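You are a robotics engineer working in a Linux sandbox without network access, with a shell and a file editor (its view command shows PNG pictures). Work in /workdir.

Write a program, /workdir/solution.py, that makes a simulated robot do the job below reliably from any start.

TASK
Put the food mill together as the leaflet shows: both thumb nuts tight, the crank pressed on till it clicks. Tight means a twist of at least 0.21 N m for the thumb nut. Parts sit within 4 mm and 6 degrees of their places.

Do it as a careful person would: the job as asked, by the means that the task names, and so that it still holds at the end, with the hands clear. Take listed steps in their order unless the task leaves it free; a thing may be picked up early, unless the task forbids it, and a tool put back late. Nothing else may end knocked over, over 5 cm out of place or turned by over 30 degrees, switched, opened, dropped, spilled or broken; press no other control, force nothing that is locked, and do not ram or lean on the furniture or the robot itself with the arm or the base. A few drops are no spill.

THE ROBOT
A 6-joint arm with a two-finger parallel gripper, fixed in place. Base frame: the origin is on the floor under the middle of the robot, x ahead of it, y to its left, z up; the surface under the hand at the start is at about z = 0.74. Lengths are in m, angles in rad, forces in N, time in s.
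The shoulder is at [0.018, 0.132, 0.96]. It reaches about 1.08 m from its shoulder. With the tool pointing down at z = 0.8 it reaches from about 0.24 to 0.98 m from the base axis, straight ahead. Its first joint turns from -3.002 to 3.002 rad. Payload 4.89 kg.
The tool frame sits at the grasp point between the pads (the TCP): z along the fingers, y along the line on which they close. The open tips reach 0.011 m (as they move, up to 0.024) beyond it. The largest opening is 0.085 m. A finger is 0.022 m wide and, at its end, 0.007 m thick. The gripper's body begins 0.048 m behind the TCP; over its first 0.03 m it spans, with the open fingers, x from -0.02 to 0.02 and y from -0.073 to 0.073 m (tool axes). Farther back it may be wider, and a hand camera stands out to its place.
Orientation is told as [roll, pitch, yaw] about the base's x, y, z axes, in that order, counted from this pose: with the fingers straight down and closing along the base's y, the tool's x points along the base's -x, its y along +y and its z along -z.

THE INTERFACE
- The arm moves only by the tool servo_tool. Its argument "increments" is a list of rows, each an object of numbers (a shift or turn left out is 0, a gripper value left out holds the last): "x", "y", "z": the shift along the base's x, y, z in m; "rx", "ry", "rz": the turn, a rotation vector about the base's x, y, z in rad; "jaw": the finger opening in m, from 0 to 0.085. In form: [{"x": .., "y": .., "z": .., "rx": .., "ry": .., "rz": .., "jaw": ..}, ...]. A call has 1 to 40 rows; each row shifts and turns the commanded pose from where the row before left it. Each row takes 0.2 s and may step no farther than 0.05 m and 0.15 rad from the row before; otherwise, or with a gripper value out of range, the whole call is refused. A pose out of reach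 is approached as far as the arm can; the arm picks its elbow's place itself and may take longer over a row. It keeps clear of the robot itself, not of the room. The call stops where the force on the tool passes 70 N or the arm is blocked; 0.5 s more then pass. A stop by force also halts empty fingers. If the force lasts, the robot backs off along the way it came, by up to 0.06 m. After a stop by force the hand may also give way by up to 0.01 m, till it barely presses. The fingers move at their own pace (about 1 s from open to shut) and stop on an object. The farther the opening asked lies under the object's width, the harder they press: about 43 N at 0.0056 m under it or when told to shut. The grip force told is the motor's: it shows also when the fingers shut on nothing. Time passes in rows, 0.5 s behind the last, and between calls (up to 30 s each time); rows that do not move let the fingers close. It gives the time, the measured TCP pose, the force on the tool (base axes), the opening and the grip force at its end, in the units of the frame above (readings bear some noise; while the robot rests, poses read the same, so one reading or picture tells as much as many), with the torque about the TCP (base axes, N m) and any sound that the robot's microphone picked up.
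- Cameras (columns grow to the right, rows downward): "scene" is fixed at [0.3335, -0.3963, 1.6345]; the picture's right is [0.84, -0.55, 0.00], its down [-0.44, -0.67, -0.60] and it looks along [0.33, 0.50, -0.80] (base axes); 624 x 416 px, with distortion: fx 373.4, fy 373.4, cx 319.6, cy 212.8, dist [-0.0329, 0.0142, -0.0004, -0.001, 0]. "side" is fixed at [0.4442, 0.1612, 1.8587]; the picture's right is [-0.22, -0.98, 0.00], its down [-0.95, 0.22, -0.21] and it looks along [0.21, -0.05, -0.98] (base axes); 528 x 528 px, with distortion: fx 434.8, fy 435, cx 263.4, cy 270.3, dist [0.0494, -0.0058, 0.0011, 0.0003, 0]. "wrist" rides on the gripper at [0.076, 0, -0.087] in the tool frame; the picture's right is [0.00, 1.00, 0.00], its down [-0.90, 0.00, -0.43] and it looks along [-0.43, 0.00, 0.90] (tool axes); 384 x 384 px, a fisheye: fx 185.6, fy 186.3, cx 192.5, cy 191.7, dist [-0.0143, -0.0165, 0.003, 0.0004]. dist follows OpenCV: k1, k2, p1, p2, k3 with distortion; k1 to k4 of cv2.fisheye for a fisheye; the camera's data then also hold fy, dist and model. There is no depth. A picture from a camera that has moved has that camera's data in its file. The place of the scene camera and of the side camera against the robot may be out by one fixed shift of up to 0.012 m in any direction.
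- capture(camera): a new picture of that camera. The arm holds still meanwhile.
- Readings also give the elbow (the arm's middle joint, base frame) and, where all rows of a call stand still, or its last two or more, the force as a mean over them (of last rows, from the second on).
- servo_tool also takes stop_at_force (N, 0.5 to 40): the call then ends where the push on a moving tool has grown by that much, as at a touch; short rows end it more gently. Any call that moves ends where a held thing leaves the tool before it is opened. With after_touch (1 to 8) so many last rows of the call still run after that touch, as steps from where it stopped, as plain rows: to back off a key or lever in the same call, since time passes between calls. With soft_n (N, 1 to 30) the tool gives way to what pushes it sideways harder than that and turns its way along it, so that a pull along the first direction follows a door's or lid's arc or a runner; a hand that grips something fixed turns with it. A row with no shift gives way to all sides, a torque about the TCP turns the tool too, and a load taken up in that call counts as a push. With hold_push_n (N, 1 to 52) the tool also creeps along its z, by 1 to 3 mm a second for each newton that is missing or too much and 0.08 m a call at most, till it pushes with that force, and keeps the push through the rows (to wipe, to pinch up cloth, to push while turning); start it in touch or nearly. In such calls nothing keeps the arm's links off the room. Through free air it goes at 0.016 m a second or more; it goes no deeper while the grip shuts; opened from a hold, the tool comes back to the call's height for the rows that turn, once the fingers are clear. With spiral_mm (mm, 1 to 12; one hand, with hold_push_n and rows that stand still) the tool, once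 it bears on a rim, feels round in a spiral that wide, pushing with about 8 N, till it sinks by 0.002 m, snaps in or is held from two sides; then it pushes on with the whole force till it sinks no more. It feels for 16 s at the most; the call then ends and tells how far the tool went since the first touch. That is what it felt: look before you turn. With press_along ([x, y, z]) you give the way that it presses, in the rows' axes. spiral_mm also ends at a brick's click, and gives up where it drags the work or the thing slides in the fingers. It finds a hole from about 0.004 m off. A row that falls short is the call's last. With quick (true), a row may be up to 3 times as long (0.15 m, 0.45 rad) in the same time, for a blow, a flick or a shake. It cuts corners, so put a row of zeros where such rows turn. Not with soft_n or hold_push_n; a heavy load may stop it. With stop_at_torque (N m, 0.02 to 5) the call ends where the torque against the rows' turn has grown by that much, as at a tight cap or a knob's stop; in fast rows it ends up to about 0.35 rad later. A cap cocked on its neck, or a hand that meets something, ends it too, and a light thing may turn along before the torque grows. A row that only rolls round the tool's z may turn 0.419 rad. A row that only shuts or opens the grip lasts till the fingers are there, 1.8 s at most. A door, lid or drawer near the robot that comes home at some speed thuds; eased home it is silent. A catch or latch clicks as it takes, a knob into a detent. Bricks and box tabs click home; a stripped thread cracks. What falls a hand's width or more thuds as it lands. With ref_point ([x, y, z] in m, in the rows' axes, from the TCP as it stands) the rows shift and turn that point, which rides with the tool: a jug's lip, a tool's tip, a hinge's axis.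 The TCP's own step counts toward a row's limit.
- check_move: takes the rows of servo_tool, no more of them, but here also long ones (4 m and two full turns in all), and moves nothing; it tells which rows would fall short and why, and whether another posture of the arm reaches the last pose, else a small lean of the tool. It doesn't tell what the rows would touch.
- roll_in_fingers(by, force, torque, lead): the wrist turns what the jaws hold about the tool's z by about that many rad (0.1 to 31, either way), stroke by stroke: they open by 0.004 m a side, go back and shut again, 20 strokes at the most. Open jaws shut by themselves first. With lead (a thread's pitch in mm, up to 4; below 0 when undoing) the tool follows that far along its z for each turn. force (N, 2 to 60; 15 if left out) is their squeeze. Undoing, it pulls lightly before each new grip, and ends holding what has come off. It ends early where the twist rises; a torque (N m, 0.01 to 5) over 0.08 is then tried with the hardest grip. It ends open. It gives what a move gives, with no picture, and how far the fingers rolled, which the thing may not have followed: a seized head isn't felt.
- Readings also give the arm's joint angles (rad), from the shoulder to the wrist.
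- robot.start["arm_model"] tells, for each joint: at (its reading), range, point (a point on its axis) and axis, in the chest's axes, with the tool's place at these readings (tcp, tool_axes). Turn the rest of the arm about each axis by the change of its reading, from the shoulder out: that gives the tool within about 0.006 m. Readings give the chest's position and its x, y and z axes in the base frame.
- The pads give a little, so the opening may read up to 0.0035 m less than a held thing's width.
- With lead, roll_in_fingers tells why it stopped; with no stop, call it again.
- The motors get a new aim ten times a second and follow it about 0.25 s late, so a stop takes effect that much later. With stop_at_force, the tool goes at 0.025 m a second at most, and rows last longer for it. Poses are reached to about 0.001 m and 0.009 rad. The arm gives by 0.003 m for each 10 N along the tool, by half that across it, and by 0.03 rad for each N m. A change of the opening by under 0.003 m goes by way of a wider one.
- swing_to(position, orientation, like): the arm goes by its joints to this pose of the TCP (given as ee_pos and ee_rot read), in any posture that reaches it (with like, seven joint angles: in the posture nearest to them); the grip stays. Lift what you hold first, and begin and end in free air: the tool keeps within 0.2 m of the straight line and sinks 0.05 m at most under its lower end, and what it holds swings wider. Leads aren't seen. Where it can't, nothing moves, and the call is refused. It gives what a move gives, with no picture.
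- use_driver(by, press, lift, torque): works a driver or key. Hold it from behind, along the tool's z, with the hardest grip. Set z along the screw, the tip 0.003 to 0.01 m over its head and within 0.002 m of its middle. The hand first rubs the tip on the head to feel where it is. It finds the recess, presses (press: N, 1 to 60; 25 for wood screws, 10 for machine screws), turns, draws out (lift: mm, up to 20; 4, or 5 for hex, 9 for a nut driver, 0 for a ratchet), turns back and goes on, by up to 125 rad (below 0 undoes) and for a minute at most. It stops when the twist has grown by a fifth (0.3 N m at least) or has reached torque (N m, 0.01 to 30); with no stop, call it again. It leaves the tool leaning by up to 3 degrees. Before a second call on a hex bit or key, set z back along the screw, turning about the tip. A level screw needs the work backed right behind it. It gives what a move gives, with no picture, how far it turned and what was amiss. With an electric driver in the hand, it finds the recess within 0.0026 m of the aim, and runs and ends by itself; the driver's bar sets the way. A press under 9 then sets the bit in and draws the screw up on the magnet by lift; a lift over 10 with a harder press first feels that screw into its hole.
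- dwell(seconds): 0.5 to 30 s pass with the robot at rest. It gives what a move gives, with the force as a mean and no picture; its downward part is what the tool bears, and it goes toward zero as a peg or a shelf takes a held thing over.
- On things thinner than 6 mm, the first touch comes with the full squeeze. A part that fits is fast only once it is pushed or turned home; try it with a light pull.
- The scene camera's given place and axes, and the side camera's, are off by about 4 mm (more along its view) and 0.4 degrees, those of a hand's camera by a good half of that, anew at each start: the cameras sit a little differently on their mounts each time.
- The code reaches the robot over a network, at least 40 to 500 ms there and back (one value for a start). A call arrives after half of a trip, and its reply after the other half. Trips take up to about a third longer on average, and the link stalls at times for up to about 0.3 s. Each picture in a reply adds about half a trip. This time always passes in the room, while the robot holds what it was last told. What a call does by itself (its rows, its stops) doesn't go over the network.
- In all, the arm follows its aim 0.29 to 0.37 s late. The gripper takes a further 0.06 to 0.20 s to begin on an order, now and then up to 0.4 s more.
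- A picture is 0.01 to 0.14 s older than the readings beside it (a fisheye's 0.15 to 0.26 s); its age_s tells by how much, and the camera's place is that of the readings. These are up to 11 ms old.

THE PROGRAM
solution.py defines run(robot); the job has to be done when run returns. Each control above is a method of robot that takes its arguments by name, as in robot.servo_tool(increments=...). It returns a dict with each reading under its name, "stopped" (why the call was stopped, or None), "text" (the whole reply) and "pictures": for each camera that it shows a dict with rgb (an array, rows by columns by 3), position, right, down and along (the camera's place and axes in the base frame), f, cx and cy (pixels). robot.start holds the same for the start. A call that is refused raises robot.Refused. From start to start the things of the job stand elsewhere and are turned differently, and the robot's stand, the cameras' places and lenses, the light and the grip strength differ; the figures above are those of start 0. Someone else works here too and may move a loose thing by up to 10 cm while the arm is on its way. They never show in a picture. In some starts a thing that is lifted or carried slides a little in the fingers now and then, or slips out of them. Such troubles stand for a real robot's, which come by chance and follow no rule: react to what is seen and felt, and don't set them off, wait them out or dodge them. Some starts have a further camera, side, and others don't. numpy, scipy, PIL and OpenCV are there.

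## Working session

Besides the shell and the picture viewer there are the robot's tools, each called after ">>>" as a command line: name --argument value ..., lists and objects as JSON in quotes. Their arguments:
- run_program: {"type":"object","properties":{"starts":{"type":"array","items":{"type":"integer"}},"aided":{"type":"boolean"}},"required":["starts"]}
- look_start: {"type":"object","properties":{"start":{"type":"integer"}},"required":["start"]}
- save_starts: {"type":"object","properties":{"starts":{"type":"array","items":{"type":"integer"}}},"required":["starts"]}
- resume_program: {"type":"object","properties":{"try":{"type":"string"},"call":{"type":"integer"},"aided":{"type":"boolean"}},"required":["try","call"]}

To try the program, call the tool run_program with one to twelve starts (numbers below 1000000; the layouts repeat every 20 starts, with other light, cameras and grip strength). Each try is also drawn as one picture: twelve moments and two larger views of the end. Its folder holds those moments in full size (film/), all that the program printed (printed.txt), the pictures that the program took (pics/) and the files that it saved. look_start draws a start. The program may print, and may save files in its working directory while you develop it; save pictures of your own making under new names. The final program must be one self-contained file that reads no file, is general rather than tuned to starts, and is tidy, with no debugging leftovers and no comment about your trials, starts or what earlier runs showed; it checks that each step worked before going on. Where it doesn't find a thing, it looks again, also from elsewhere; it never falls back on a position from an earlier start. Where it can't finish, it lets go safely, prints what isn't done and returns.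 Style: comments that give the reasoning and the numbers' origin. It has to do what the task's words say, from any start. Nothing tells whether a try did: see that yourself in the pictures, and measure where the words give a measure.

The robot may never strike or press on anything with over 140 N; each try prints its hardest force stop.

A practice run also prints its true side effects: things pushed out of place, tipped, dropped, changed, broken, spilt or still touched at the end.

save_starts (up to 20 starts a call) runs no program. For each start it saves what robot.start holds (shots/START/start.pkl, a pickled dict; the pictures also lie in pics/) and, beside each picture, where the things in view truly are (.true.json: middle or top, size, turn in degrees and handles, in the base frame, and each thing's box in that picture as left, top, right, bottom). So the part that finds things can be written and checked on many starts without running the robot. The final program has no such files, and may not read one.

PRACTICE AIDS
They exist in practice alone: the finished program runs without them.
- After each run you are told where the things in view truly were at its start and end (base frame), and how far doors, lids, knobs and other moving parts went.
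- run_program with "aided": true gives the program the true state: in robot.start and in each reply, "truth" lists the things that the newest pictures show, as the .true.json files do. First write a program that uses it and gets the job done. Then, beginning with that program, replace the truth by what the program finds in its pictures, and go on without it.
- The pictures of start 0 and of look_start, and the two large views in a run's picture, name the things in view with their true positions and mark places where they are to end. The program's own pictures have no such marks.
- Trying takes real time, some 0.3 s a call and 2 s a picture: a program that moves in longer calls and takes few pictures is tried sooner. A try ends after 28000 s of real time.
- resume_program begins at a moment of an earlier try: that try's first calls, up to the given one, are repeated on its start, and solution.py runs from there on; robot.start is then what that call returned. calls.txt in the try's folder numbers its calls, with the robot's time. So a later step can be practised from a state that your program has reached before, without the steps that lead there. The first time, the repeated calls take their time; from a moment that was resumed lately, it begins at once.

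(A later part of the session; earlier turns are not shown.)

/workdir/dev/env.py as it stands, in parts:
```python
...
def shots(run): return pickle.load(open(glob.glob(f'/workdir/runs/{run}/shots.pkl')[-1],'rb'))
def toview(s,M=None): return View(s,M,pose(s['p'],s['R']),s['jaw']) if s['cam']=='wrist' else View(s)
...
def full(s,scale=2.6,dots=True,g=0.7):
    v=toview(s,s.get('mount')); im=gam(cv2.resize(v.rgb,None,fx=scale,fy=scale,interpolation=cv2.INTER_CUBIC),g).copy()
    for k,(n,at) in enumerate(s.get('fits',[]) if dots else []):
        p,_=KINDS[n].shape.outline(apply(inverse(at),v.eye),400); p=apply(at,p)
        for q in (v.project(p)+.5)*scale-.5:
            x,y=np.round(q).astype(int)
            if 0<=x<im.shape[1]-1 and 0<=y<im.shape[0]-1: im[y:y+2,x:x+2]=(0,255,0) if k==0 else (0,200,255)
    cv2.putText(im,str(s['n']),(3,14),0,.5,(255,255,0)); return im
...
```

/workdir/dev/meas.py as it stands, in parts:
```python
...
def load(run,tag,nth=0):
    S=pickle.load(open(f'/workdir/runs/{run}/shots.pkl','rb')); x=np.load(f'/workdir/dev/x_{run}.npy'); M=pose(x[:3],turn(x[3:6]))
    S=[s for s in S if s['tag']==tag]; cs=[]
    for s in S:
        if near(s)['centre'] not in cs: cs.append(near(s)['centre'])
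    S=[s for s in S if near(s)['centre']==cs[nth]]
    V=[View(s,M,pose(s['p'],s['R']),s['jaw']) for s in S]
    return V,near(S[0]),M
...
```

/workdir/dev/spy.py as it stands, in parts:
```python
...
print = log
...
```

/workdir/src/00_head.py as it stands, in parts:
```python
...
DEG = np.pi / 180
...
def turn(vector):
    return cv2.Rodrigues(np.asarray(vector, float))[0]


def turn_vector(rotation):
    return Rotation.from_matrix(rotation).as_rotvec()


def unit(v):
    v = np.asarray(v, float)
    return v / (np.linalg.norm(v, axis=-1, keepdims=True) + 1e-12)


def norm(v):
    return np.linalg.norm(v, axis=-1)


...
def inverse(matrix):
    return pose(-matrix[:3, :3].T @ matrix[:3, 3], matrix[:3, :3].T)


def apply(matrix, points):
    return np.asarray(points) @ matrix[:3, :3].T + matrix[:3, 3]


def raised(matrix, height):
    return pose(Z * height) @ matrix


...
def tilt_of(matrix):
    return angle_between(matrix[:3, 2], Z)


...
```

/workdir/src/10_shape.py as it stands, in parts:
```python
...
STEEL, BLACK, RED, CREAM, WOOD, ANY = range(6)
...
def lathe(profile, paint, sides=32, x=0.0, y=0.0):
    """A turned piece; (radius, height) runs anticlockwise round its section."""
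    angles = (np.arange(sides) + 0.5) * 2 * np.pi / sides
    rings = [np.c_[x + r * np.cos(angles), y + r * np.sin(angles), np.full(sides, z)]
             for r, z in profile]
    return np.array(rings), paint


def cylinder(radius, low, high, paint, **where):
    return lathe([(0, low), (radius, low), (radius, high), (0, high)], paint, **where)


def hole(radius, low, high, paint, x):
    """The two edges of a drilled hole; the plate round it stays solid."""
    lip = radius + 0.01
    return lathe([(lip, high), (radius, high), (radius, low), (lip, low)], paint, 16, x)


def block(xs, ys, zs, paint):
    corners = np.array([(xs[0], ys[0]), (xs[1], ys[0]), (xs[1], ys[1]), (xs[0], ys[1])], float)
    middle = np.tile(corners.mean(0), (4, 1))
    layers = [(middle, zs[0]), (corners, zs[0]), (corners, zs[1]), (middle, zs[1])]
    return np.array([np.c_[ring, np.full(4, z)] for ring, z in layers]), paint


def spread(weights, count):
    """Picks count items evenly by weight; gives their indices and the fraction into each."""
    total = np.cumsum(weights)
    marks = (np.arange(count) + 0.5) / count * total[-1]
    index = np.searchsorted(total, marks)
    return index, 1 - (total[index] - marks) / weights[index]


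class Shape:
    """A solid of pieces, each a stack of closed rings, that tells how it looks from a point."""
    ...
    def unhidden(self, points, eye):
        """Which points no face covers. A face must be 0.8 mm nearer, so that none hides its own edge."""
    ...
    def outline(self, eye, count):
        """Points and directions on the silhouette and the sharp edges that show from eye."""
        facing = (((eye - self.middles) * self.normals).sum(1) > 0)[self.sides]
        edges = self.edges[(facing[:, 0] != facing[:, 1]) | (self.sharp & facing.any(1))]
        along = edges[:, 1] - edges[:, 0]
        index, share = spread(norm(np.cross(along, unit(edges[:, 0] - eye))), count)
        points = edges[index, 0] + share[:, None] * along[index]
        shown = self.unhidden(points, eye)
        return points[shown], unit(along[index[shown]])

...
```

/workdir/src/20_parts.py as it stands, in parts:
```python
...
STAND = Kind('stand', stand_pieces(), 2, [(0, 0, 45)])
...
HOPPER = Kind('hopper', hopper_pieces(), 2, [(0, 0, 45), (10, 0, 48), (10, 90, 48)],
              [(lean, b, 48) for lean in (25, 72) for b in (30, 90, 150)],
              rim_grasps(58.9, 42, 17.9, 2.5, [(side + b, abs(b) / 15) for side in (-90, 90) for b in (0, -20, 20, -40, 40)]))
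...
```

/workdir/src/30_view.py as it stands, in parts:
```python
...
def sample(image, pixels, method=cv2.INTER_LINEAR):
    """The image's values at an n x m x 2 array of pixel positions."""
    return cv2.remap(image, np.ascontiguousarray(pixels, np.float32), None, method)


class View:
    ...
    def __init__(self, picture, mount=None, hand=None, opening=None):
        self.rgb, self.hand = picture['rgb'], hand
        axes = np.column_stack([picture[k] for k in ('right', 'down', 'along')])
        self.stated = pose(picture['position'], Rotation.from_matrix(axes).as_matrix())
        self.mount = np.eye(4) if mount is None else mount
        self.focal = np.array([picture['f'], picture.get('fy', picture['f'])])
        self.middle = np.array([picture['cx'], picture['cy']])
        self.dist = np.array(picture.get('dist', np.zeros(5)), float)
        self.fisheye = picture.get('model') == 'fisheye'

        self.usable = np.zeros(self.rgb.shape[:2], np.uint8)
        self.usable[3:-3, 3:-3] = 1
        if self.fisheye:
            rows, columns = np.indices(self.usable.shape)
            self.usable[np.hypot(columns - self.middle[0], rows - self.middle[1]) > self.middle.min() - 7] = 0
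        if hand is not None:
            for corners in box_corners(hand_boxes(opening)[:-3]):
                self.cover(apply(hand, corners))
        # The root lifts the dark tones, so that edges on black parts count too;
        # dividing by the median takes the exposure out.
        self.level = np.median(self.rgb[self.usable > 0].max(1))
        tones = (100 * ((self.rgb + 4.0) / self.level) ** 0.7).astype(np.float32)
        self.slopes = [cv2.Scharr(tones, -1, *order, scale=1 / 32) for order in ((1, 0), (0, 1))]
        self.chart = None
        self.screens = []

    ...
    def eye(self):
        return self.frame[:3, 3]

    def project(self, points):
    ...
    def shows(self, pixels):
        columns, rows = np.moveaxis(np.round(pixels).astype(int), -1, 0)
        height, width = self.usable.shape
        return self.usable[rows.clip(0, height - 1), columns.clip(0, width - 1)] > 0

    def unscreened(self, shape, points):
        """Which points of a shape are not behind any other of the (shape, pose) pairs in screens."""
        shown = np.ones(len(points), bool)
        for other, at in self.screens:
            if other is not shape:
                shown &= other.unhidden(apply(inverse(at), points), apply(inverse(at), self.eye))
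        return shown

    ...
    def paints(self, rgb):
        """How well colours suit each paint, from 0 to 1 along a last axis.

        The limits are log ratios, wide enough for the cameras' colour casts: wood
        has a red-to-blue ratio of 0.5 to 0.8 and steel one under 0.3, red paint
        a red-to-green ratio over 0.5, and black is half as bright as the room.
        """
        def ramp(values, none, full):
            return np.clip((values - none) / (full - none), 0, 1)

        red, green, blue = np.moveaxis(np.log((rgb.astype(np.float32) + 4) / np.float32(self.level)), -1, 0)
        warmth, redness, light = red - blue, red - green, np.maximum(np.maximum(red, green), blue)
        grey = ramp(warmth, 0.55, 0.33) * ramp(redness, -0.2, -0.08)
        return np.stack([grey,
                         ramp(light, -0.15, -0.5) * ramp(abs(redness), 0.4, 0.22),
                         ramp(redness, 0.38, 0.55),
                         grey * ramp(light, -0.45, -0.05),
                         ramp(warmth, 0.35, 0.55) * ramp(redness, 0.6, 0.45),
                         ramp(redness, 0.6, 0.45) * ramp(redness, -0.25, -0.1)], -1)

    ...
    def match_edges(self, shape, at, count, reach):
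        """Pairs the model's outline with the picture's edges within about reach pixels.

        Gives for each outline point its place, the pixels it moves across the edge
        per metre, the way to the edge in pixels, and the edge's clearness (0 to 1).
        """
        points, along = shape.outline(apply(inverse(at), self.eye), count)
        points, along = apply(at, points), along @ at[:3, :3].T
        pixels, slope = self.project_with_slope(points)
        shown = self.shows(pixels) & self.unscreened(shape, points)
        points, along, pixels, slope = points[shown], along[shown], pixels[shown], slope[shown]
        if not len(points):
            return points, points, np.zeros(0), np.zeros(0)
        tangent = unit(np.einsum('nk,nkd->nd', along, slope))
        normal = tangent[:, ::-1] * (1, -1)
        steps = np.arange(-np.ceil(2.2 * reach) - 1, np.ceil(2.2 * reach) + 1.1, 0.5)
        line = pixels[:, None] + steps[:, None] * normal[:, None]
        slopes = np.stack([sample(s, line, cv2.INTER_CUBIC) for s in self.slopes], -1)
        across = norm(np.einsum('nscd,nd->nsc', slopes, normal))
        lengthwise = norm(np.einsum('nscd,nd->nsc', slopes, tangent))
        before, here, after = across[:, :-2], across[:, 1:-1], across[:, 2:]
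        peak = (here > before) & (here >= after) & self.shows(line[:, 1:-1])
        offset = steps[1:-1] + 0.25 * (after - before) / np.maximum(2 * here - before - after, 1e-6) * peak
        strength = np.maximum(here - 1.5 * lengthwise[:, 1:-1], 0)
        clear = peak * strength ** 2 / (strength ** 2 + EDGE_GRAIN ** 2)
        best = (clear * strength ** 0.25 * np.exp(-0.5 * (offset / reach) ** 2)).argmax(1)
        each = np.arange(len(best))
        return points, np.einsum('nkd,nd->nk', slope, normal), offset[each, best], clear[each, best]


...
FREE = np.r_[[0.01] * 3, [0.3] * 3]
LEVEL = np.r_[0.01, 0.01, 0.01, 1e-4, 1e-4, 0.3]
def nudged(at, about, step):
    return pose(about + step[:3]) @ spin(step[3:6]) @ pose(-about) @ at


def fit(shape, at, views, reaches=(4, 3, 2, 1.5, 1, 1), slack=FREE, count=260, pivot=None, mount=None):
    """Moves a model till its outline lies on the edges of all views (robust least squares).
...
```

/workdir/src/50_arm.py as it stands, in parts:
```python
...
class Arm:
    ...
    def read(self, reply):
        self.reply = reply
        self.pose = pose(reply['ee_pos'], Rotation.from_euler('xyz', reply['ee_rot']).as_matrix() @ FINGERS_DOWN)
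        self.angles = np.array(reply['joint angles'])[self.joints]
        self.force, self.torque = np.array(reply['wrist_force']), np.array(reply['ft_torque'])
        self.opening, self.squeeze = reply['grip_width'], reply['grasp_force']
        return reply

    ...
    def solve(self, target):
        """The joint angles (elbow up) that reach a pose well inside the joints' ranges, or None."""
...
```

View /workdir/v/a.png

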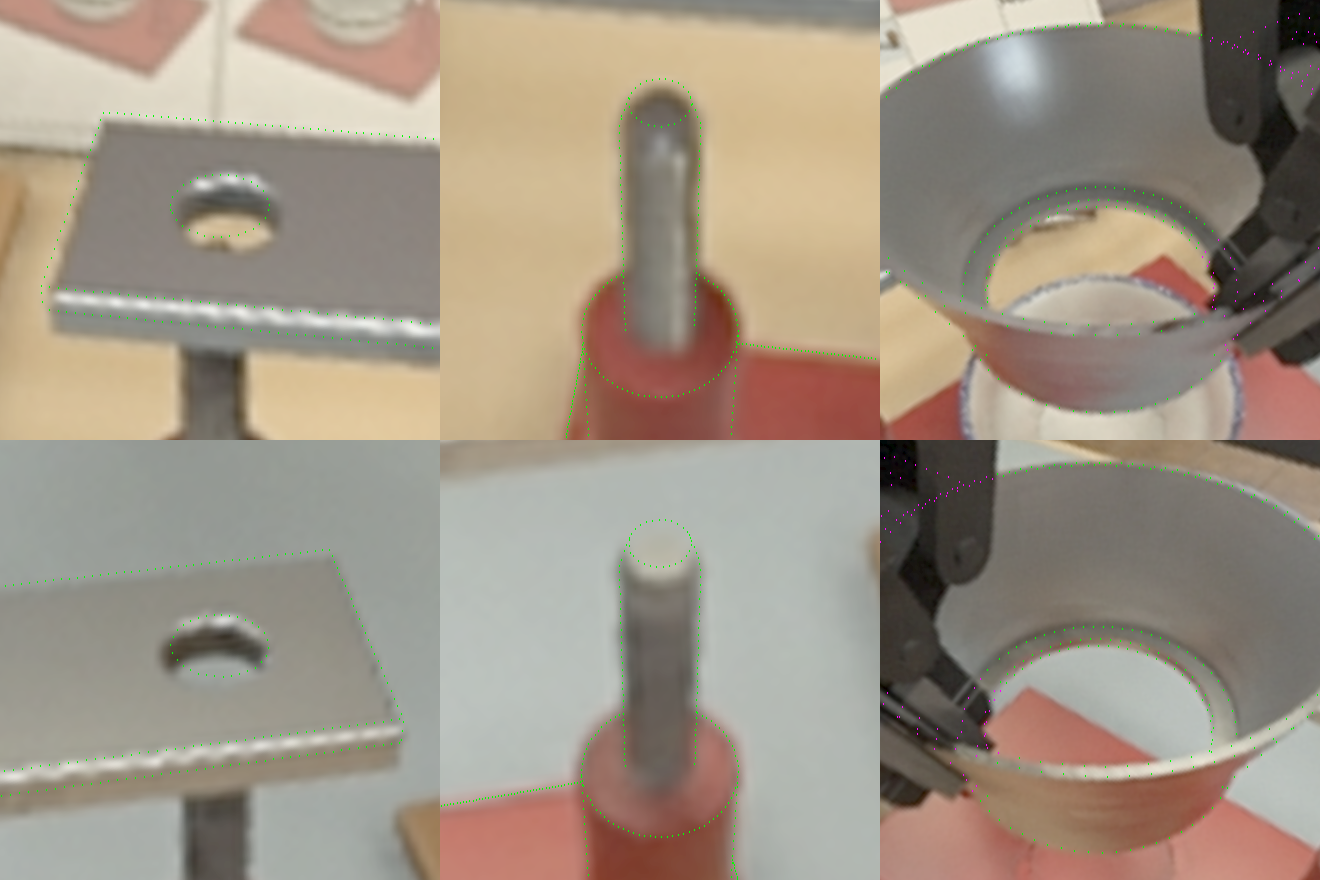

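```bash
cd /workdir/dev; python3 - <<'E'
s=open('../src/10_shape.py').read()
a=s.index('def block('); e=s.index('def spread')
s=s[:a]+'''def block(xs, ys, zs, paint, bevel=0.0):
    """A box; a bevel (mm) takes off its level edges, which then count only as silhouette."""
    corners = np.array([(xs[0], ys[0]), (xs[1], ys[0]), (xs[1], ys[1]), (xs[0], ys[1])], float)
    middle = np.tile(corners.mean(0), (4, 1))
    layers = [(corners, zs[0] + bevel), (corners, zs[1] - bevel)]
    if bevel:
        face = corners - bevel * np.sign(corners - middle)
        layers = [(face, zs[0]), *layers, (face, zs[1])]
    return np.array([np.c_[ring, np.full(4, z)] for ring, z in [(middle, zs[0]), *layers, (middle, zs[1])]]), paint


'''+s[e:]
open('../src/10_shape.py','w').write(s)
E
cat > pb.py <<'E'
from env import *
GT=pickle.load(open('gt.pkl','rb'))
def outline_idx(sh,eye,count):
    facing=(((eye-sh.middles)*sh.normals).sum(1)>0)[sh.sides]
    ids=np.nonzero((facing[:,0]!=facing[:,1])|(sh.sharp&facing.any(1)))[0]; e=sh.edges[ids]; al=e[:,1]-e[:,0]
    i,s=spread(norm(np.cross(al,unit(e[:,0]-eye)))/norm(e[:,0]-eye),count); p=e[i,0]+s[:,None]*al[i]; ok=sh.unhidden(p,eye)
    return ids[i][ok],s[ok],p[ok],unit(al[i][ok])
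class Fixed:
    def __init__(s,p,a): s.p,s.a=p,a
    def outline(s,e,c): return s.p,s.a
def bundle(fn,P,groups,fixed=(),its=8,count=700,sig=0.7):
    """groups: [pose, views]; views carry mounts (held fixed)"""
    names=[k for k in P if k not in fixed]; P=dict(P); P0=dict(P)
    for it in range(its):
        sh=Shape(fn(**P)); D=np.array([(Shape(fn(**{**P,k:P[k]+.01})).edges-sh.edges)/.01 for k in names])
        N=len(names); n=N+6*len(groups); H=np.zeros((n,n)); g=np.zeros(n); res=[]; reach=1.5 if it<3 else 1
        for j,(at,views) in enumerate(groups):
            about=apply(at,sh.centre)
            for v in views:
                ids,s,p,a=outline_idx(sh,apply(inverse(at),v.eye),count); w=apply(at,p); ok=v.shows(v.project(w))&v.unscreened(None,w)
                ids,s,p,a=ids[ok],s[ok],p[ok],a[ok]; sc=v.screens; v.screens=[]
                pts,slope,miss,clear=v.match_edges(Fixed(p,a),at,count,reach); v.screens=sc
                if len(pts)!=len(p) or not len(p): continue
                dp=(D[:,ids,0]*(1-s[:,None])+D[:,ids,1]*s[:,None])@at[:3,:3].T
                J=np.zeros((len(p),n)); J[:,:N]=np.einsum('knd,nd->nk',dp,slope); J[:,N+6*j:N+6*j+6]=np.c_[slope,np.cross(pts-about,slope)]
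                wt=clear/(1+(miss/(0.5*reach))**2); H+=(J.T*wt)@J; g+=(J.T*wt)@miss; res.append(np.c_[miss,clear])
        H[:N,:N]+=np.eye(N)/sig**2; g[:N]-=np.array([P[k]-P0[k] for k in names])/sig**2; H[N:,N:]+=np.eye(n-N)*30
        st=np.linalg.solve(H,g)*1.3
        for k,d in zip(names,st): P[k]+=d
        for j,G in enumerate(groups): G[0]=nudged(G[0],apply(G[0],sh.centre),st[N+6*j:N+6*j+6])
    r=np.vstack(res); sd=np.sqrt(np.diag(np.linalg.inv(H)))[:N]
    print('med miss %.3f'%np.median(abs(r[r[:,1]>.7,0])),' '.join('%s=%.2f(%.2f)'%(k,P[k],e) for k,e in zip(names,sd)))
    return P
def stand(a=115,b=75,t=12,bv=1,z0=0,ro=42.5,ri=39,rz=14,px=90,fr=14,fz=24,pr=8.8,pt=128,pb=.5,sr=4,st=165.5,sb=1.2):
    pieces=[block((-a,a),(-b,b),(z0,t),RED,bv),lathe([(ro,t),(ro,rz),(ri,rz),(ri,t),(ri-.01,t)],RED,48)]
    for x in(-px,px):
        pieces+=[lathe([(fr,t),(pr,fz),(pr,pt-pb),(pr-pb,pt),(0,pt)],RED,32,x),lathe([(sr,pt),(sr,st-sb),(sr-sb,st),(0,st)],STEEL,24,x)]
    return pieces
def hopper(li=40,lz=3.8,ro=49.6,kz=10,R=67.4,top=65,Ri=65.2,ri=47.6,ee=105,ew=14,e0=61,e1=65,eb=.5,hx=90,hr=5.2,z0=0,hb=.4):
    pieces=[lathe([(li,3),(li,z0),(ro,z0),(ro,kz),(R,top),(Ri,top),(ri,kz),(ri,lz),(li,lz),(li,3)],ANY,64)]
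    for s in(-1,1): pieces+=[block(sorted((s*66,s*ee)),(-ew,ew),(e0,e1),STEEL,eb),hole(hr,e0,e1-hb,STEEL,s*hx)]
    return pieces
def defaults(f):
    import inspect; return {k:float(v.default) for k,v in inspect.signature(f).parameters.items()}
def close(S,M,at,sh,lim=0.3):
    V=[toview(s,M) for s in S if s['cam']=='wrist' and norm(np.array(s['position'])-apply(at,sh.centre))<lim]
    return [v for v in V if v.shows(v.project(apply(at,sh.centre)))]
if __name__=='__main__':
    R=[(shots('006_start13'),13),(shots('006_start6'),6),([s for s in shots('009*') if s['tag']==''],1),([s for s in shots('010*') if s['tag']==''],1)]
    Ms=[np.eye(4) for r in R]; G=[]
    for (S,k),M in zip(R,Ms):
        at=[g[1] for g in GT[k] if g[0]=='stand'][0]; V=close(S,M,at,STAND.shape)[:14]
        G.append([fit(STAND.shape,at,V,(4,3,2,1.5,1,1),LEVEL,500,mount=M),V])
    P=defaults(stand)
    for rep in range(2):
        P=bundle(stand,P,G,fixed=('pt',),its=6); sh=Shape(stand(**P))
        for g,M in zip(G,Ms):
            g[0]=fit(sh,g[0],g[1],(1,1,1),FREE,700,mount=M); print(len(g[1]),M[:3,3]*1e3,turn_vector(M[:3,:3])*1e3,g[0][:3,3]*1e3,tilt_of(g[0])/DEG)
    pickle.dump(Ms,open('Ms.pkl','wb')); G=[]
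    for (S,k),M in zip(R[:2],Ms):
        at=[g[1] for g in GT[k] if g[0]=='hopper'][0]; V=close(S,M,at,HOPPER.shape); G.append([fit(HOPPER.shape,at,V),V])
    for r,M in zip(('009*','010*'),Ms[2:]):
        S=[s for s in shots(r) if s['tag']=='hopper']
        G.append([S[0]['fits'][0][1],[toview(s,M) for s in S[:4]]])
        for s in S[5:7]: G.append([s['fits'][0][1],[toview(s,M)]])
    old=[g[0] for g in G]
    P=bundle(hopper,defaults(hopper),G,fixed=('e1','hb'),its=12)
    for o,g in zip(old,G): d=inverse(o)@g[0]; print(len(g[1]),g[0][:3,3]*1e3,(apply(d,(0,0,.063))-(0,0,.063))*1e3,turn_vector(d[:3,:3])/DEG)
E
export OMP_NUM_THREADS=1 OPENBLAS_NUM_THREADS=1; time python3 pb.py
```

```text
med miss 0.247 a=114.59(0.06) b=74.67(0.04) t=11.82(0.14) bv=2.40(0.18) z0=1.40(0.18) ro=42.16(0.06) ri=39.08(0.04) rz=13.00(0.10) px=89.78(0.03) fr=13.36(0.24) fz=23.90(0.55) pr=8.54(0.03) pb=-0.25(0.04) sr=3.60(0.04) st=165.03(0.39) sb=1.74(0.41)
9 [-2.8   1.21  1.32] [-3.43  0.37  3.95] [705.05  27.01 739.89] 0.05580976178706799
12 [-1.8  -2.12  2.24] [-3.95 -2.    3.15] [491.5  183.89 739.69] 0.13114040313600223
8 [ 0.15 -1.35 -2.53] [0.74 1.12 0.4 ] [705.08  -5.43 740.78] 0.13398342331757201
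8 [ 0.17 -1.35 -2.55] [0.62 1.13 0.53] [705.06  -5.4  740.77] 0.14274872631769359
med miss 0.247 a=114.68(0.06) b=74.76(0.04) t=11.30(0.12) bv=1.88(0.15) z0=2.06(0.16) ro=41.06(0.06) ri=39.47(0.04) rz=11.28(0.10) px=89.86(0.03) fr=13.44(0.24) fz=23.98(0.54) pr=8.54(0.03) pb=-0.24(0.04) sr=3.68(0.04) st=165.04(0.38) sb=1.80(0.40)
9 [-2.82  1.2   1.43] [-3.55  0.52  4.  ] [705.12  27.   739.73] 0.053572868632406
12 [-1.81 -2.06  2.08] [-4.08 -1.96  3.13] [491.53 183.92 739.71] 0.09737783621257383
8 [ 0.13 -1.4  -2.42] [0.81 1.18 0.14] [705.09  -5.45 740.31] 0.1322923388243783
8 [ 0.17 -1.42 -2.49] [0.58 1.11 0.3 ] [705.07  -5.41 740.35] 0.1344300171063094
med miss 0.235 li=39.89(0.04) lz=3.56(0.19) ro=50.01(0.10) kz=10.79(0.45) R=66.17(0.03) top=65.02(0.15) Ri=66.17(0.03) ri=47.75(0.06) ee=104.69(0.09) ew=13.75(0.05) e0=63.14(0.30) eb=0.52(0.19) hx=89.81(0.10) hr=4.98(0.07) z0=-0.42(0.20)
6 [719.75 376.52 748.58] [-0.07 -0.72  0.13] [ 0.63 -0.14 -0.05]
6 [719.71 460.38 748.31] [0.68 0.04 0.01] [0.18 0.67 0.01]
4 [796.05 244.96 748.63] [ 1.09  0.16 -0.26] [0.1  0.87 0.15]
1 [704.41  -5.21 873.58] [-0.33 -0.82  0.11] [ 0.58 -0.31 -0.33]
1 [704.49  -6.61 847.97] [ 1.21 -0.5   0.82] [0.22 0.81 1.57]
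4 [795.9  244.84 748.76] [ 0.06 -1.08 -0.23] [0.85 0.04 0.21]
1 [707.31  -5.53 874.46] [1.09 0.65 0.96] [ 0.01  0.82 -1.39]
1 [706.09  -5.16 849.81] [1.01 0.58 1.05] [ 0.03  0.75 -1.48]
real	0m7.215s
user	0m6.842s
sys	0m0.332s
```

```bash
cd /workdir/dev; cat > pb2.py <<'E'
from pb import *
Ms=pickle.load(open('Ms.pkl','rb'))
R=[(shots('006_start13'),13),(shots('006_start6'),6),([s for s in shots('009*') if s['tag']==''],1)]
for ex in (0.7,1.0,1.5,2.2):
  for (S,k),M in zip(R,Ms):
    at=[g[1] for g in GT[k] if g[0]=='stand'][0]; V=close(S,M,at,STAND.shape)[:14]
    for v in V:
        tones=(100*((v.rgb+4.)/v.level)**ex).astype(np.float32); v.slopes=[cv2.Scharr(tones,-1,*o,scale=1/32) for o in((1,0),(0,1))]
    G=[[fit(STAND.shape,at,V,(4,3,2,1.5,1,1),LEVEL,500),V]]
    print(ex,k,end=' '); P=dict(defaults(stand),pb=0.05,bv=1.5,sb=1.5); bundle(stand,P,G,fixed=('pt','bv','pb','sb','fr','fz','z0'),its=6)
E
python3 pb2.py | sed 's/([0-9.]*)//g'
```

```text
0.7 13 med miss 0.248 a=114.08 b=74.49 t=9.99 ro=43.03 ri=38.87 rz=11.43 px=89.95 pr=8.31 sr=3.63 st=163.89
0.7 6 med miss 0.253 a=114.24 b=74.56 t=10.04 ro=42.25 ri=39.13 rz=12.09 px=89.93 pr=8.54 sr=3.78 st=163.62
0.7 1 med miss 0.240 a=114.82 b=74.63 t=11.25 ro=40.84 ri=39.56 rz=11.63 px=89.88 pr=8.63 sr=3.56 st=165.13
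1.0 13 med miss 0.236 a=114.24 b=74.60 t=10.10 ro=41.32 ri=38.86 rz=13.35 px=89.93 pr=8.44 sr=3.68 st=163.84
1.0 6 med miss 0.242 a=114.29 b=74.62 t=10.10 ro=41.75 ri=38.92 rz=13.05 px=89.93 pr=8.63 sr=3.82 st=163.54
1.0 1 med miss 0.201 a=114.65 b=74.57 t=11.04 ro=42.50 ri=38.64 rz=14.76 px=89.79 pr=8.68 sr=3.63 st=164.30
1.5 13 med miss 0.230 a=114.46 b=74.76 t=10.45 ro=41.72 ri=38.65 rz=14.11 px=89.95 pr=8.65 sr=3.74 st=164.02
1.5 6 med miss 0.237 a=114.38 b=74.71 t=10.26 ro=41.97 ri=38.73 rz=13.56 px=89.95 pr=8.74 sr=3.89 st=163.56
1.5 1 med miss 0.191 a=114.72 b=74.68 t=11.07 ro=42.49 ri=38.45 rz=15.27 px=89.77 pr=8.79 sr=3.72 st=164.20
2.2 13 med miss 0.243 a=114.75 b=74.98 t=10.95 ro=42.04 ri=38.51 rz=15.03 px=89.97 pr=8.87 sr=3.83 st=164.28
2.2 6 med miss 0.239 a=114.51 b=74.84 t=10.38 ro=42.10 ri=38.57 rz=14.01 px=89.94 pr=8.86 sr=3.98 st=163.58
2.2 1 med miss 0.185 a=114.80 b=74.80 t=11.18 ro=42.49 ri=38.37 rz=15.64 px=89.74 pr=8.88 sr=3.83 st=164.14
```

```bash
cd /workdir/dev; python3 - <<'E'
s=open('../src/30_view.py').read()
a=s.index("        # The root lifts"); e=s.index("        self.chart = None\n        self.screens")
s=s[:a]+'''        # Lenses blur light, not pixel values, so edges are placed in linear light (power 2.2).
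        # Their strength is judged in tones (power 0.7), so that edges on black parts count too.
        self.exposure = np.median(self.rgb[self.usable > 0].max(1))
        relative = np.float32((self.rgb + 4.0) / self.exposure)
        self.light_slopes, self.slopes = ([cv2.Scharr(image, -1, *order, scale=1 / 32) for order in ((1, 0), (0, 1))]
                                          for image in (relative ** 2.2, 100 * relative ** 0.7))
'''+s[e:]
s=s.replace("np.float32(self.level)","np.float32(self.exposure)")
a=s.index("        slopes = np.stack([sample"); e=s.index("        clear = peak *")
s=s[:a]+'''        light, tone = (np.stack([sample(s, line, cv2.INTER_CUBIC) for s in slopes], -1)
                       for slopes in (self.light_slopes, self.slopes))
        rise, across, lengthwise = (norm(np.einsum('nscd,nd->nsc', slopes, way))
                                    for slopes, way in ((light, normal), (tone, normal), (tone, tangent)))
        before, here, after = rise[:, :-2], rise[:, 1:-1], rise[:, 2:]
        peak = (here > before) & (here >= after) & self.shows(line[:, 1:-1])
        offset = steps[1:-1] + 0.25 * (after - before) / np.maximum(2 * here - before - after, 1e-9) * peak
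        strength = np.maximum(across - 1.5 * lengthwise, 0)[:, 1:-1]
'''+s[e:]
open('../src/30_view.py','w').write(s)
s=open('../src/10_shape.py').read()
s=s.replace("""        index, share = spread(norm(np.cross(along, unit(edges[:, 0] - eye))), count)
""","""        rays = edges.mean(1) - eye
        index, share = spread(norm(np.cross(along, rays)) / norm(rays) ** 2, count)
""")
open('../src/10_shape.py','w').write(s)
E
cat > pb3.py <<'E'
from pb import *
def stand(a=115,b=75,t=13.5,bv=1.5,z0=2,ro=42.5,ri=38.5,rz=17,px=90,fr=14,fz=26,pr=9,pt=130,sr=4,st=166,sb=1.5):
    pieces=[block((-a,a),(-b,b),(z0,t),RED,bv),lathe([(ro,t),(ro,rz),(ri,rz),(ri,t),(ri-.01,t)],RED,48)]
    for x in(-px,px):
        pieces+=[lathe([(fr,t),(pr,fz),(pr,pt),(0,pt)],RED,32,x),lathe([(sr,pt),(sr,st-sb),(sr-sb,st),(0,st)],STEEL,24,x)]
    return pieces
def hopper(li=40,lz=3.8,ro=50,kz=10,R=67.5,top=65,w=2.5,ri=47.6,ee=105,ew=14,e0=61,e1=65,eb=.6,hx=90,hr=5.1,z0=0,hb=.4):
    pieces=[lathe([(li,3),(li,z0),(ro,z0),(ro,kz),(R,top-1),(R-.25,top-.4),(R-.8,top),(R-w+1,top),(R-w+.2,top-.4),(R-w-.2,top-1),(ri,kz),(ri,lz),(li,lz),(li,3)],ANY,64)]
    for s in(-1,1): pieces+=[block(sorted((s*66,s*ee)),(-ew,ew),(e0,e1),STEEL,eb),hole(hr,e0+hb,e1-hb,STEEL,s*hx)]
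    return pieces
def disc(R=45,t=3,br=10,bt=18,hr=4.5): return [cylinder(R,0,t,STEEL,sides=48),lathe([(br+.01,t),(br,t),(br,bt),(hr,bt),(hr,t)],BLACK,24)]
def bar(a=105,b=14,z0=0,z1=10,bv=.8,h0=6,h1=5,hx=90,hb=.5): return [block((-a,a),(-b,b),(z0,z1),RED,bv),hole(h0,z0+hb,z1-hb,RED,0),hole(h1,z0+hb,z1-hb,RED,-hx),hole(h1,z0+hb,z1-hb,RED,hx)]
def nut(R=14,z0=5,z1=17,hr=4.3,cr=9): return [lathe([(hr,z0),(R,z0),(R,z1),(hr,z1),(hr,z0)],BLACK,10),lathe([(hr,z0),(hr,0),(cr,0),(cr,z0)],BLACK,10)]
def crank(br=5.3,R=11,z0=0,h=22.8,ae=65.2,aw=6.5,a0=17.2,a1=21,kx=58,k0=7.4,k1=11.9,kz1=45,k2=10.9,k3=8.8,kt=55.8):
    return [lathe([(br,15),(br,z0),(R,z0),(R,h),(0,h)],STEEL,24),block((8,ae),(-aw,aw),(a0,a1),STEEL),lathe([(k0,a1),(k1,kz1),(k2,kt-4.3),(k3,kt-.4),(0,kt)],WOOD,24,kx)]
def rotor(pr=4,h0=14,hr=12,h1=26.2,sr=5,top=99,cz=2.4,cr=1.7,br=41.1,b0=.4,rise=23.3,span=150):
    pieces=[lathe([(0,0),(pr,0),(pr,h0),(hr,h0),(hr,h1),(sr,h1),(sr,top-cz),(sr-cr,top),(0,top)],STEEL,24)]
    for start in (0,180):
        rings=np.array([[turn(Z*(start+span*s)*DEG)@(r,0,b0+rise*s+h) for r,h in((12,0),(12,1.5),(br,1.5),(br,0))] for s in np.r_[0,np.linspace(0,1,6),1]])
        rings[0],rings[-1]=rings[0].mean(0),rings[-1].mean(0); pieces.append((rings,STEEL))
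    return pieces
def bowl(r0=33.5,z0=0,r1=36.5,r2=44,r3=51,r4=55.6,r5=58.4,r6=60.6,r7=62.2,z7=51.5,r8=58.4,z8=52.7):
    return [lathe([(0,z0),(r0,z0),(r1,8.5),(r2,13),(r3,18.7),(r4,25.2),(r5,37),(r6,48),(r7,z7),(r8,z8),(56.5,47),(54.6,37),(52,26),(41,15),(30,9),(0,9)],CREAM,40)]
R=[(shots('006_start13'),13),(shots('006_start6'),6),([s for s in shots('009*') if s['tag']==''],1),([s for s in shots('010*') if s['tag']==''],1)]
Ms=[np.eye(4) for r in R]; G=[]; P=defaults(stand); sh=Shape(stand())
for (S,k),M in zip(R,Ms):
    at=[g[1] for g in GT[k] if g[0]=='stand'][0]; V=close(S,M,at,sh)[:14]
    G.append([fit(sh,raised(at,-.002),V,(4,3,2,1.5,1,1,1,1),LEVEL,700,mount=M),V]); print(M[:3,3]*1e3,turn_vector(M[:3,:3])*1e3,G[-1][0][:3,3]*1e3)
bundle(stand,P,G,fixed=('st','sb'),its=8); G=[]; sh=Shape(hopper())
for (S,k),M in zip(R[:2],Ms):
    at=[g[1] for g in GT[k] if g[0]=='hopper'][0]; V=close(S,M,at,sh); G.append([fit(sh,at,V),V])
for r,M in zip(('009*','010*'),Ms[2:]):
    S=[s for s in shots(r) if s['tag']=='hopper']
    G.append([S[0]['fits'][0][1],[toview(s,M) for s in S[:4]]])
    for s in S[4:7]: G.append([fit(sh,s['fits'][0][1],[toview(s,M)],(2,2,1.5,1,1,1,1,1),count=600),[toview(s,M)]])
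def show():
  for at,V in G:
    if len(V)==1: h=inverse(V[0].hand)@at; print('  holes in hand',(apply(h,[(-.09,0,.063),(.09,0,.063)])*1e3).ravel())
    else: print(at[:3,3]*1e3,tilt_of(at)/DEG)
show(); bundle(hopper,defaults(hopper),G,fixed=('e1','hb','w'),its=10); show()
for f,fx in((disc,('bt',)),(bar,('z1','hb')),(nut,('z1',)),(crank,('kt','kz1')),(rotor,('top',)),(bowl,('z8',))):
    G=[]; sh=Shape(f())
    for (S,k),M in zip(R[:2],Ms):
        for g in GT[k]:
            if g[0]==f.__name__: V=close(S,M,g[1],sh,.25); G.append([fit(sh,g[1],V),V])
    print(f.__name__,end=' '); bundle(f,defaults(f),G,fixed=fx,its=10,count=300); print([(round(g[0][2,3]*1e3,1),round(tilt_of(g[0])/DEG,1)) for g in G])
E
export OMP_NUM_THREADS=1 OPENBLAS_NUM_THREADS=1; python3 pb3.py | sed 's/np.float64//g; s/\([0-9]\)([0-9.]*)/\1/g'
```

```text
[-3.39  1.3   1.11] [-3.52  2.69  4.55] [705.07  27.29 738.37]
[-1.43 -2.04  1.36] [-4.8  -3.15  3.73] [491.31 183.91 738.7 ]
[ 0.38 -0.41 -3.01] [ 3.38  0.79 -1.15] [704.86  -5.6  739.13]
[ 0.6  -0.41 -3.04] [ 3.27  0.28 -1.44] [704.84  -5.58 739.15]
med miss 0.204 a=115.14 b=75.15 t=13.96 bv=3.13 z0=1.64 ro=42.31 ri=38.51 rz=17.13 px=90.01 fr=13.42 fz=25.93 pr=8.90 pt=129.97 sr=3.88
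[719.73 376.26 748.16] 0.17440766678561598
[719.58 460.34 747.91] 0.5441605250967457
[795.76 245.04 748.88] 0.9154036357342331
  holes in hand [ 90.67  65.12  29.31 -89.04  57.39  22.81]
  holes in hand [ 90.04  59.13  21.89 -89.89  62.84  25.27]
  holes in hand [ 89.67  59.97  23.84 -90.3   62.25  26.19]
[795.76 244.79 748.98] 1.025712644312503
  holes in hand [ 90.06 -61.15  25.44 -89.93 -60.09  25.94]
  holes in hand [ 90.19 -63.09  27.37 -89.71 -58.27  23.8 ]
  holes in hand [ 90.02 -60.92  25.72 -89.96 -59.37  23.76]
med miss 0.306 li=40.17 lz=3.45 ro=49.62 kz=11.01 R=66.56 top=65.76 ri=47.44 ee=104.40 ew=13.51 e0=60.40 eb=-0.23 hx=89.85 hr=5.22 z0=-0.93
[719.85 376.33 748.5 ] 0.35739631337636635
[719.59 460.44 748.6 ] 0.07688583790436414
[795.85 244.94 749.18] 0.03801371849730468
  holes in hand [ 90.55  64.55  30.31 -89.11  56.36  22.99]
  holes in hand [ 90.04  61.08  24.97 -89.95  60.04  24.41]
  holes in hand [ 90.1   61.28  25.5  -89.89  59.98  24.75]
[795.71 244.91 749.21] 0.07109236099372343
  holes in hand [ 90.59 -63.05  28.43 -89.3  -57.88  24.43]
  holes in hand [ 90.62 -62.71  27.77 -89.23 -57.36  22.93]
  holes in hand [ 90.53 -62.35  27.6  -89.34 -57.39  22.72]
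disc med miss 0.214 R=44.44 t=2.81 br=10.05 hr=4.56
[((748.8), (0.2)), ((744.2), (6.8))]Traceback (most recent call last):
  File "/workdir/dev/pb3.py", line 45, in <module>
    if g[0]==f.__name__: V=close(S,M,g[1],sh,.25); G.append([fit(sh,g[1],V),V])
                                                             ~~~^^^^^^^^^^^
  File "/workdir/src/30_view.py", line 190, in fit
    rows, misses, weights = np.vstack(rows), np.concatenate(misses), np.concatenate(weights)
                            ~~~~~~~~~^^^^^^
    return _nx.concatenate(arrs, 0, dtype=dtype, casting=casting)
           ~~~~~~~~~~~~~~~^^^^^^^^^^^^^^^^^^^^^^^^^^^^^^^^^^^^^^^
ValueError: need at least one array to concatenate
```

```bash
cd /workdir/dev; sed -i 's/V=close(S,M,g\[1\],sh,.25)/V=close(S,M,g[1],sh,.32 if f in(bar,bowl) else .27)/; s/V=close(S,M,at,sh)\[:14\]/V=close(S,M,at,sh,.45)[:24]/' pb3.py; sed -i 's/^show(); bundle/bundle/' pb3.py; export OMP_NUM_THREADS=1 OPENBLAS_NUM_THREADS=1; python3 pb3.py | sed 's/np.float64//g; s/\([0-9]\)([0-9.]*)/\1/g'
```

```text
[-3.32  1.19  1.17] [-3.84  2.36  4.57] [705.09  27.28 738.28]
[-1.44 -2.02  1.38] [-4.8  -3.16  4.01] [491.28 183.9  738.77]
[ 0.53 -0.44 -3.12] [ 3.05  0.32 -1.12] [704.84  -5.61 739.03]
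[ 0.61 -0.44 -3.12] [ 3.01  0.14 -0.95] [704.83  -5.59 739.07]
med miss 0.224 a=115.14 b=75.13 t=12.56 bv=1.55 z0=2.66 ro=40.52 ri=39.11 rz=15.66 px=90.04 fr=13.86 fz=25.93 pr=8.89 pt=129.92 sr=3.86
med miss 0.301 li=40.16 lz=3.51 ro=49.69 kz=11.01 R=66.57 top=65.65 ri=47.43 ee=104.40 ew=13.50 e0=60.38 eb=-0.22 hx=89.85 hr=5.21 z0=-0.95
[719.83 376.34 748.48] 0.3497041485025677
[719.6  460.43 748.68] 0.07443004544640133
[795.84 244.98 749.32] 0.06708518764393206
  holes in hand [ 89.79  62.11  26.78 -90.16  58.37  25.43]
  holes in hand [ 90.05  61.2   24.9  -89.94  60.21  24.22]
  holes in hand [ 90.15  61.37  25.39 -89.84  60.22  24.51]
[795.7  244.94 749.3 ] 0.06694913949170629
  holes in hand [ 90.6  -63.    28.32 -89.29 -58.02  24.41]
  holes in hand [ 90.63 -62.64  27.64 -89.23 -57.51  22.83]
  holes in hand [ 90.56 -62.28  27.44 -89.31 -57.51  22.56]
disc med miss 0.224 R=44.43 t=2.77 br=10.05 hr=4.55
[((748.8), (0.2)), ((744.4), (7.0))]
bar med miss 0.316 a=104.64 b=13.56 z0=0.64 bv=0.04 h0=6.15 h1=4.99 hx=90.03
[((763.1), (3.8)), ((762.7), (1.6))]Traceback (most recent call last):
  File "/workdir/dev/pb3.py", line 45, in <module>
    if g[0]==f.__name__: V=close(S,M,g[1],sh,.32 if f in(bar,bowl) else .27); G.append([fit(sh,g[1],V),V])
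                                                                                        ~~~^^^^^^^^^^^
  File "/workdir/src/30_view.py", line 190, in fit
    rows, misses, weights = np.vstack(rows), np.concatenate(misses), np.concatenate(weights)
                            ~~~~~~~~~^^^^^^
    return _nx.concatenate(arrs, 0, dtype=dtype, casting=casting)
           ~~~~~~~~~~~~~~~^^^^^^^^^^^^^^^^^^^^^^^^^^^^^^^^^^^^^^^
ValueError: need at least one array to concatenate
```

```bash
cd /workdir/dev; sed -i 's/else .27); G.append(\[fit(sh,g\[1\],V),V\])/else .27); V and G.append([fit(sh,g[1],V),V])/; s/^bundle(hopper.*$//; s/^bundle(stand,P,G,fixed=(.st.,.sb.),its=8); //' pb3.py; export OMP_NUM_THREADS=1 OPENBLAS_NUM_THREADS=1; python3 pb3.py | sed 's/np.float64//g; s/\([0-9]\)([0-9.]*)/\1/g' | tail -8
```

```text
nut med miss 0.245 R=14.10 z0=5.11 hr=4.83 cr=9.67
[((748.9), (1.5)), ((749.0), (0.6))]
crank med miss 0.372 br=5.47 R=10.90 z0=-0.10 h=22.75 ae=65.57 aw=6.14 a0=16.79 a1=20.77 kx=57.99 k0=7.11 k1=11.90 k2=10.59 k3=8.66
[((753.1), (26.0)), ((749.5), (81.7))]
rotor med miss 0.401 pr=3.94 h0=12.86 hr=11.76 h1=25.96 sr=4.96 cz=1.85 cr=1.55 br=41.06 b0=0.79 rise=22.75 span=149.66
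[((738.9), (0.2)), ((739.1), (0.1))]
bowl med miss 0.345 r0=34.10 z0=0.74 r1=36.45 r2=43.24 r3=50.58 r4=55.23 r5=58.26 r6=60.42 r7=62.49 z7=51.37 r8=58.42
[((747.3), (0.2)), ((747.4), (0.3))]
```

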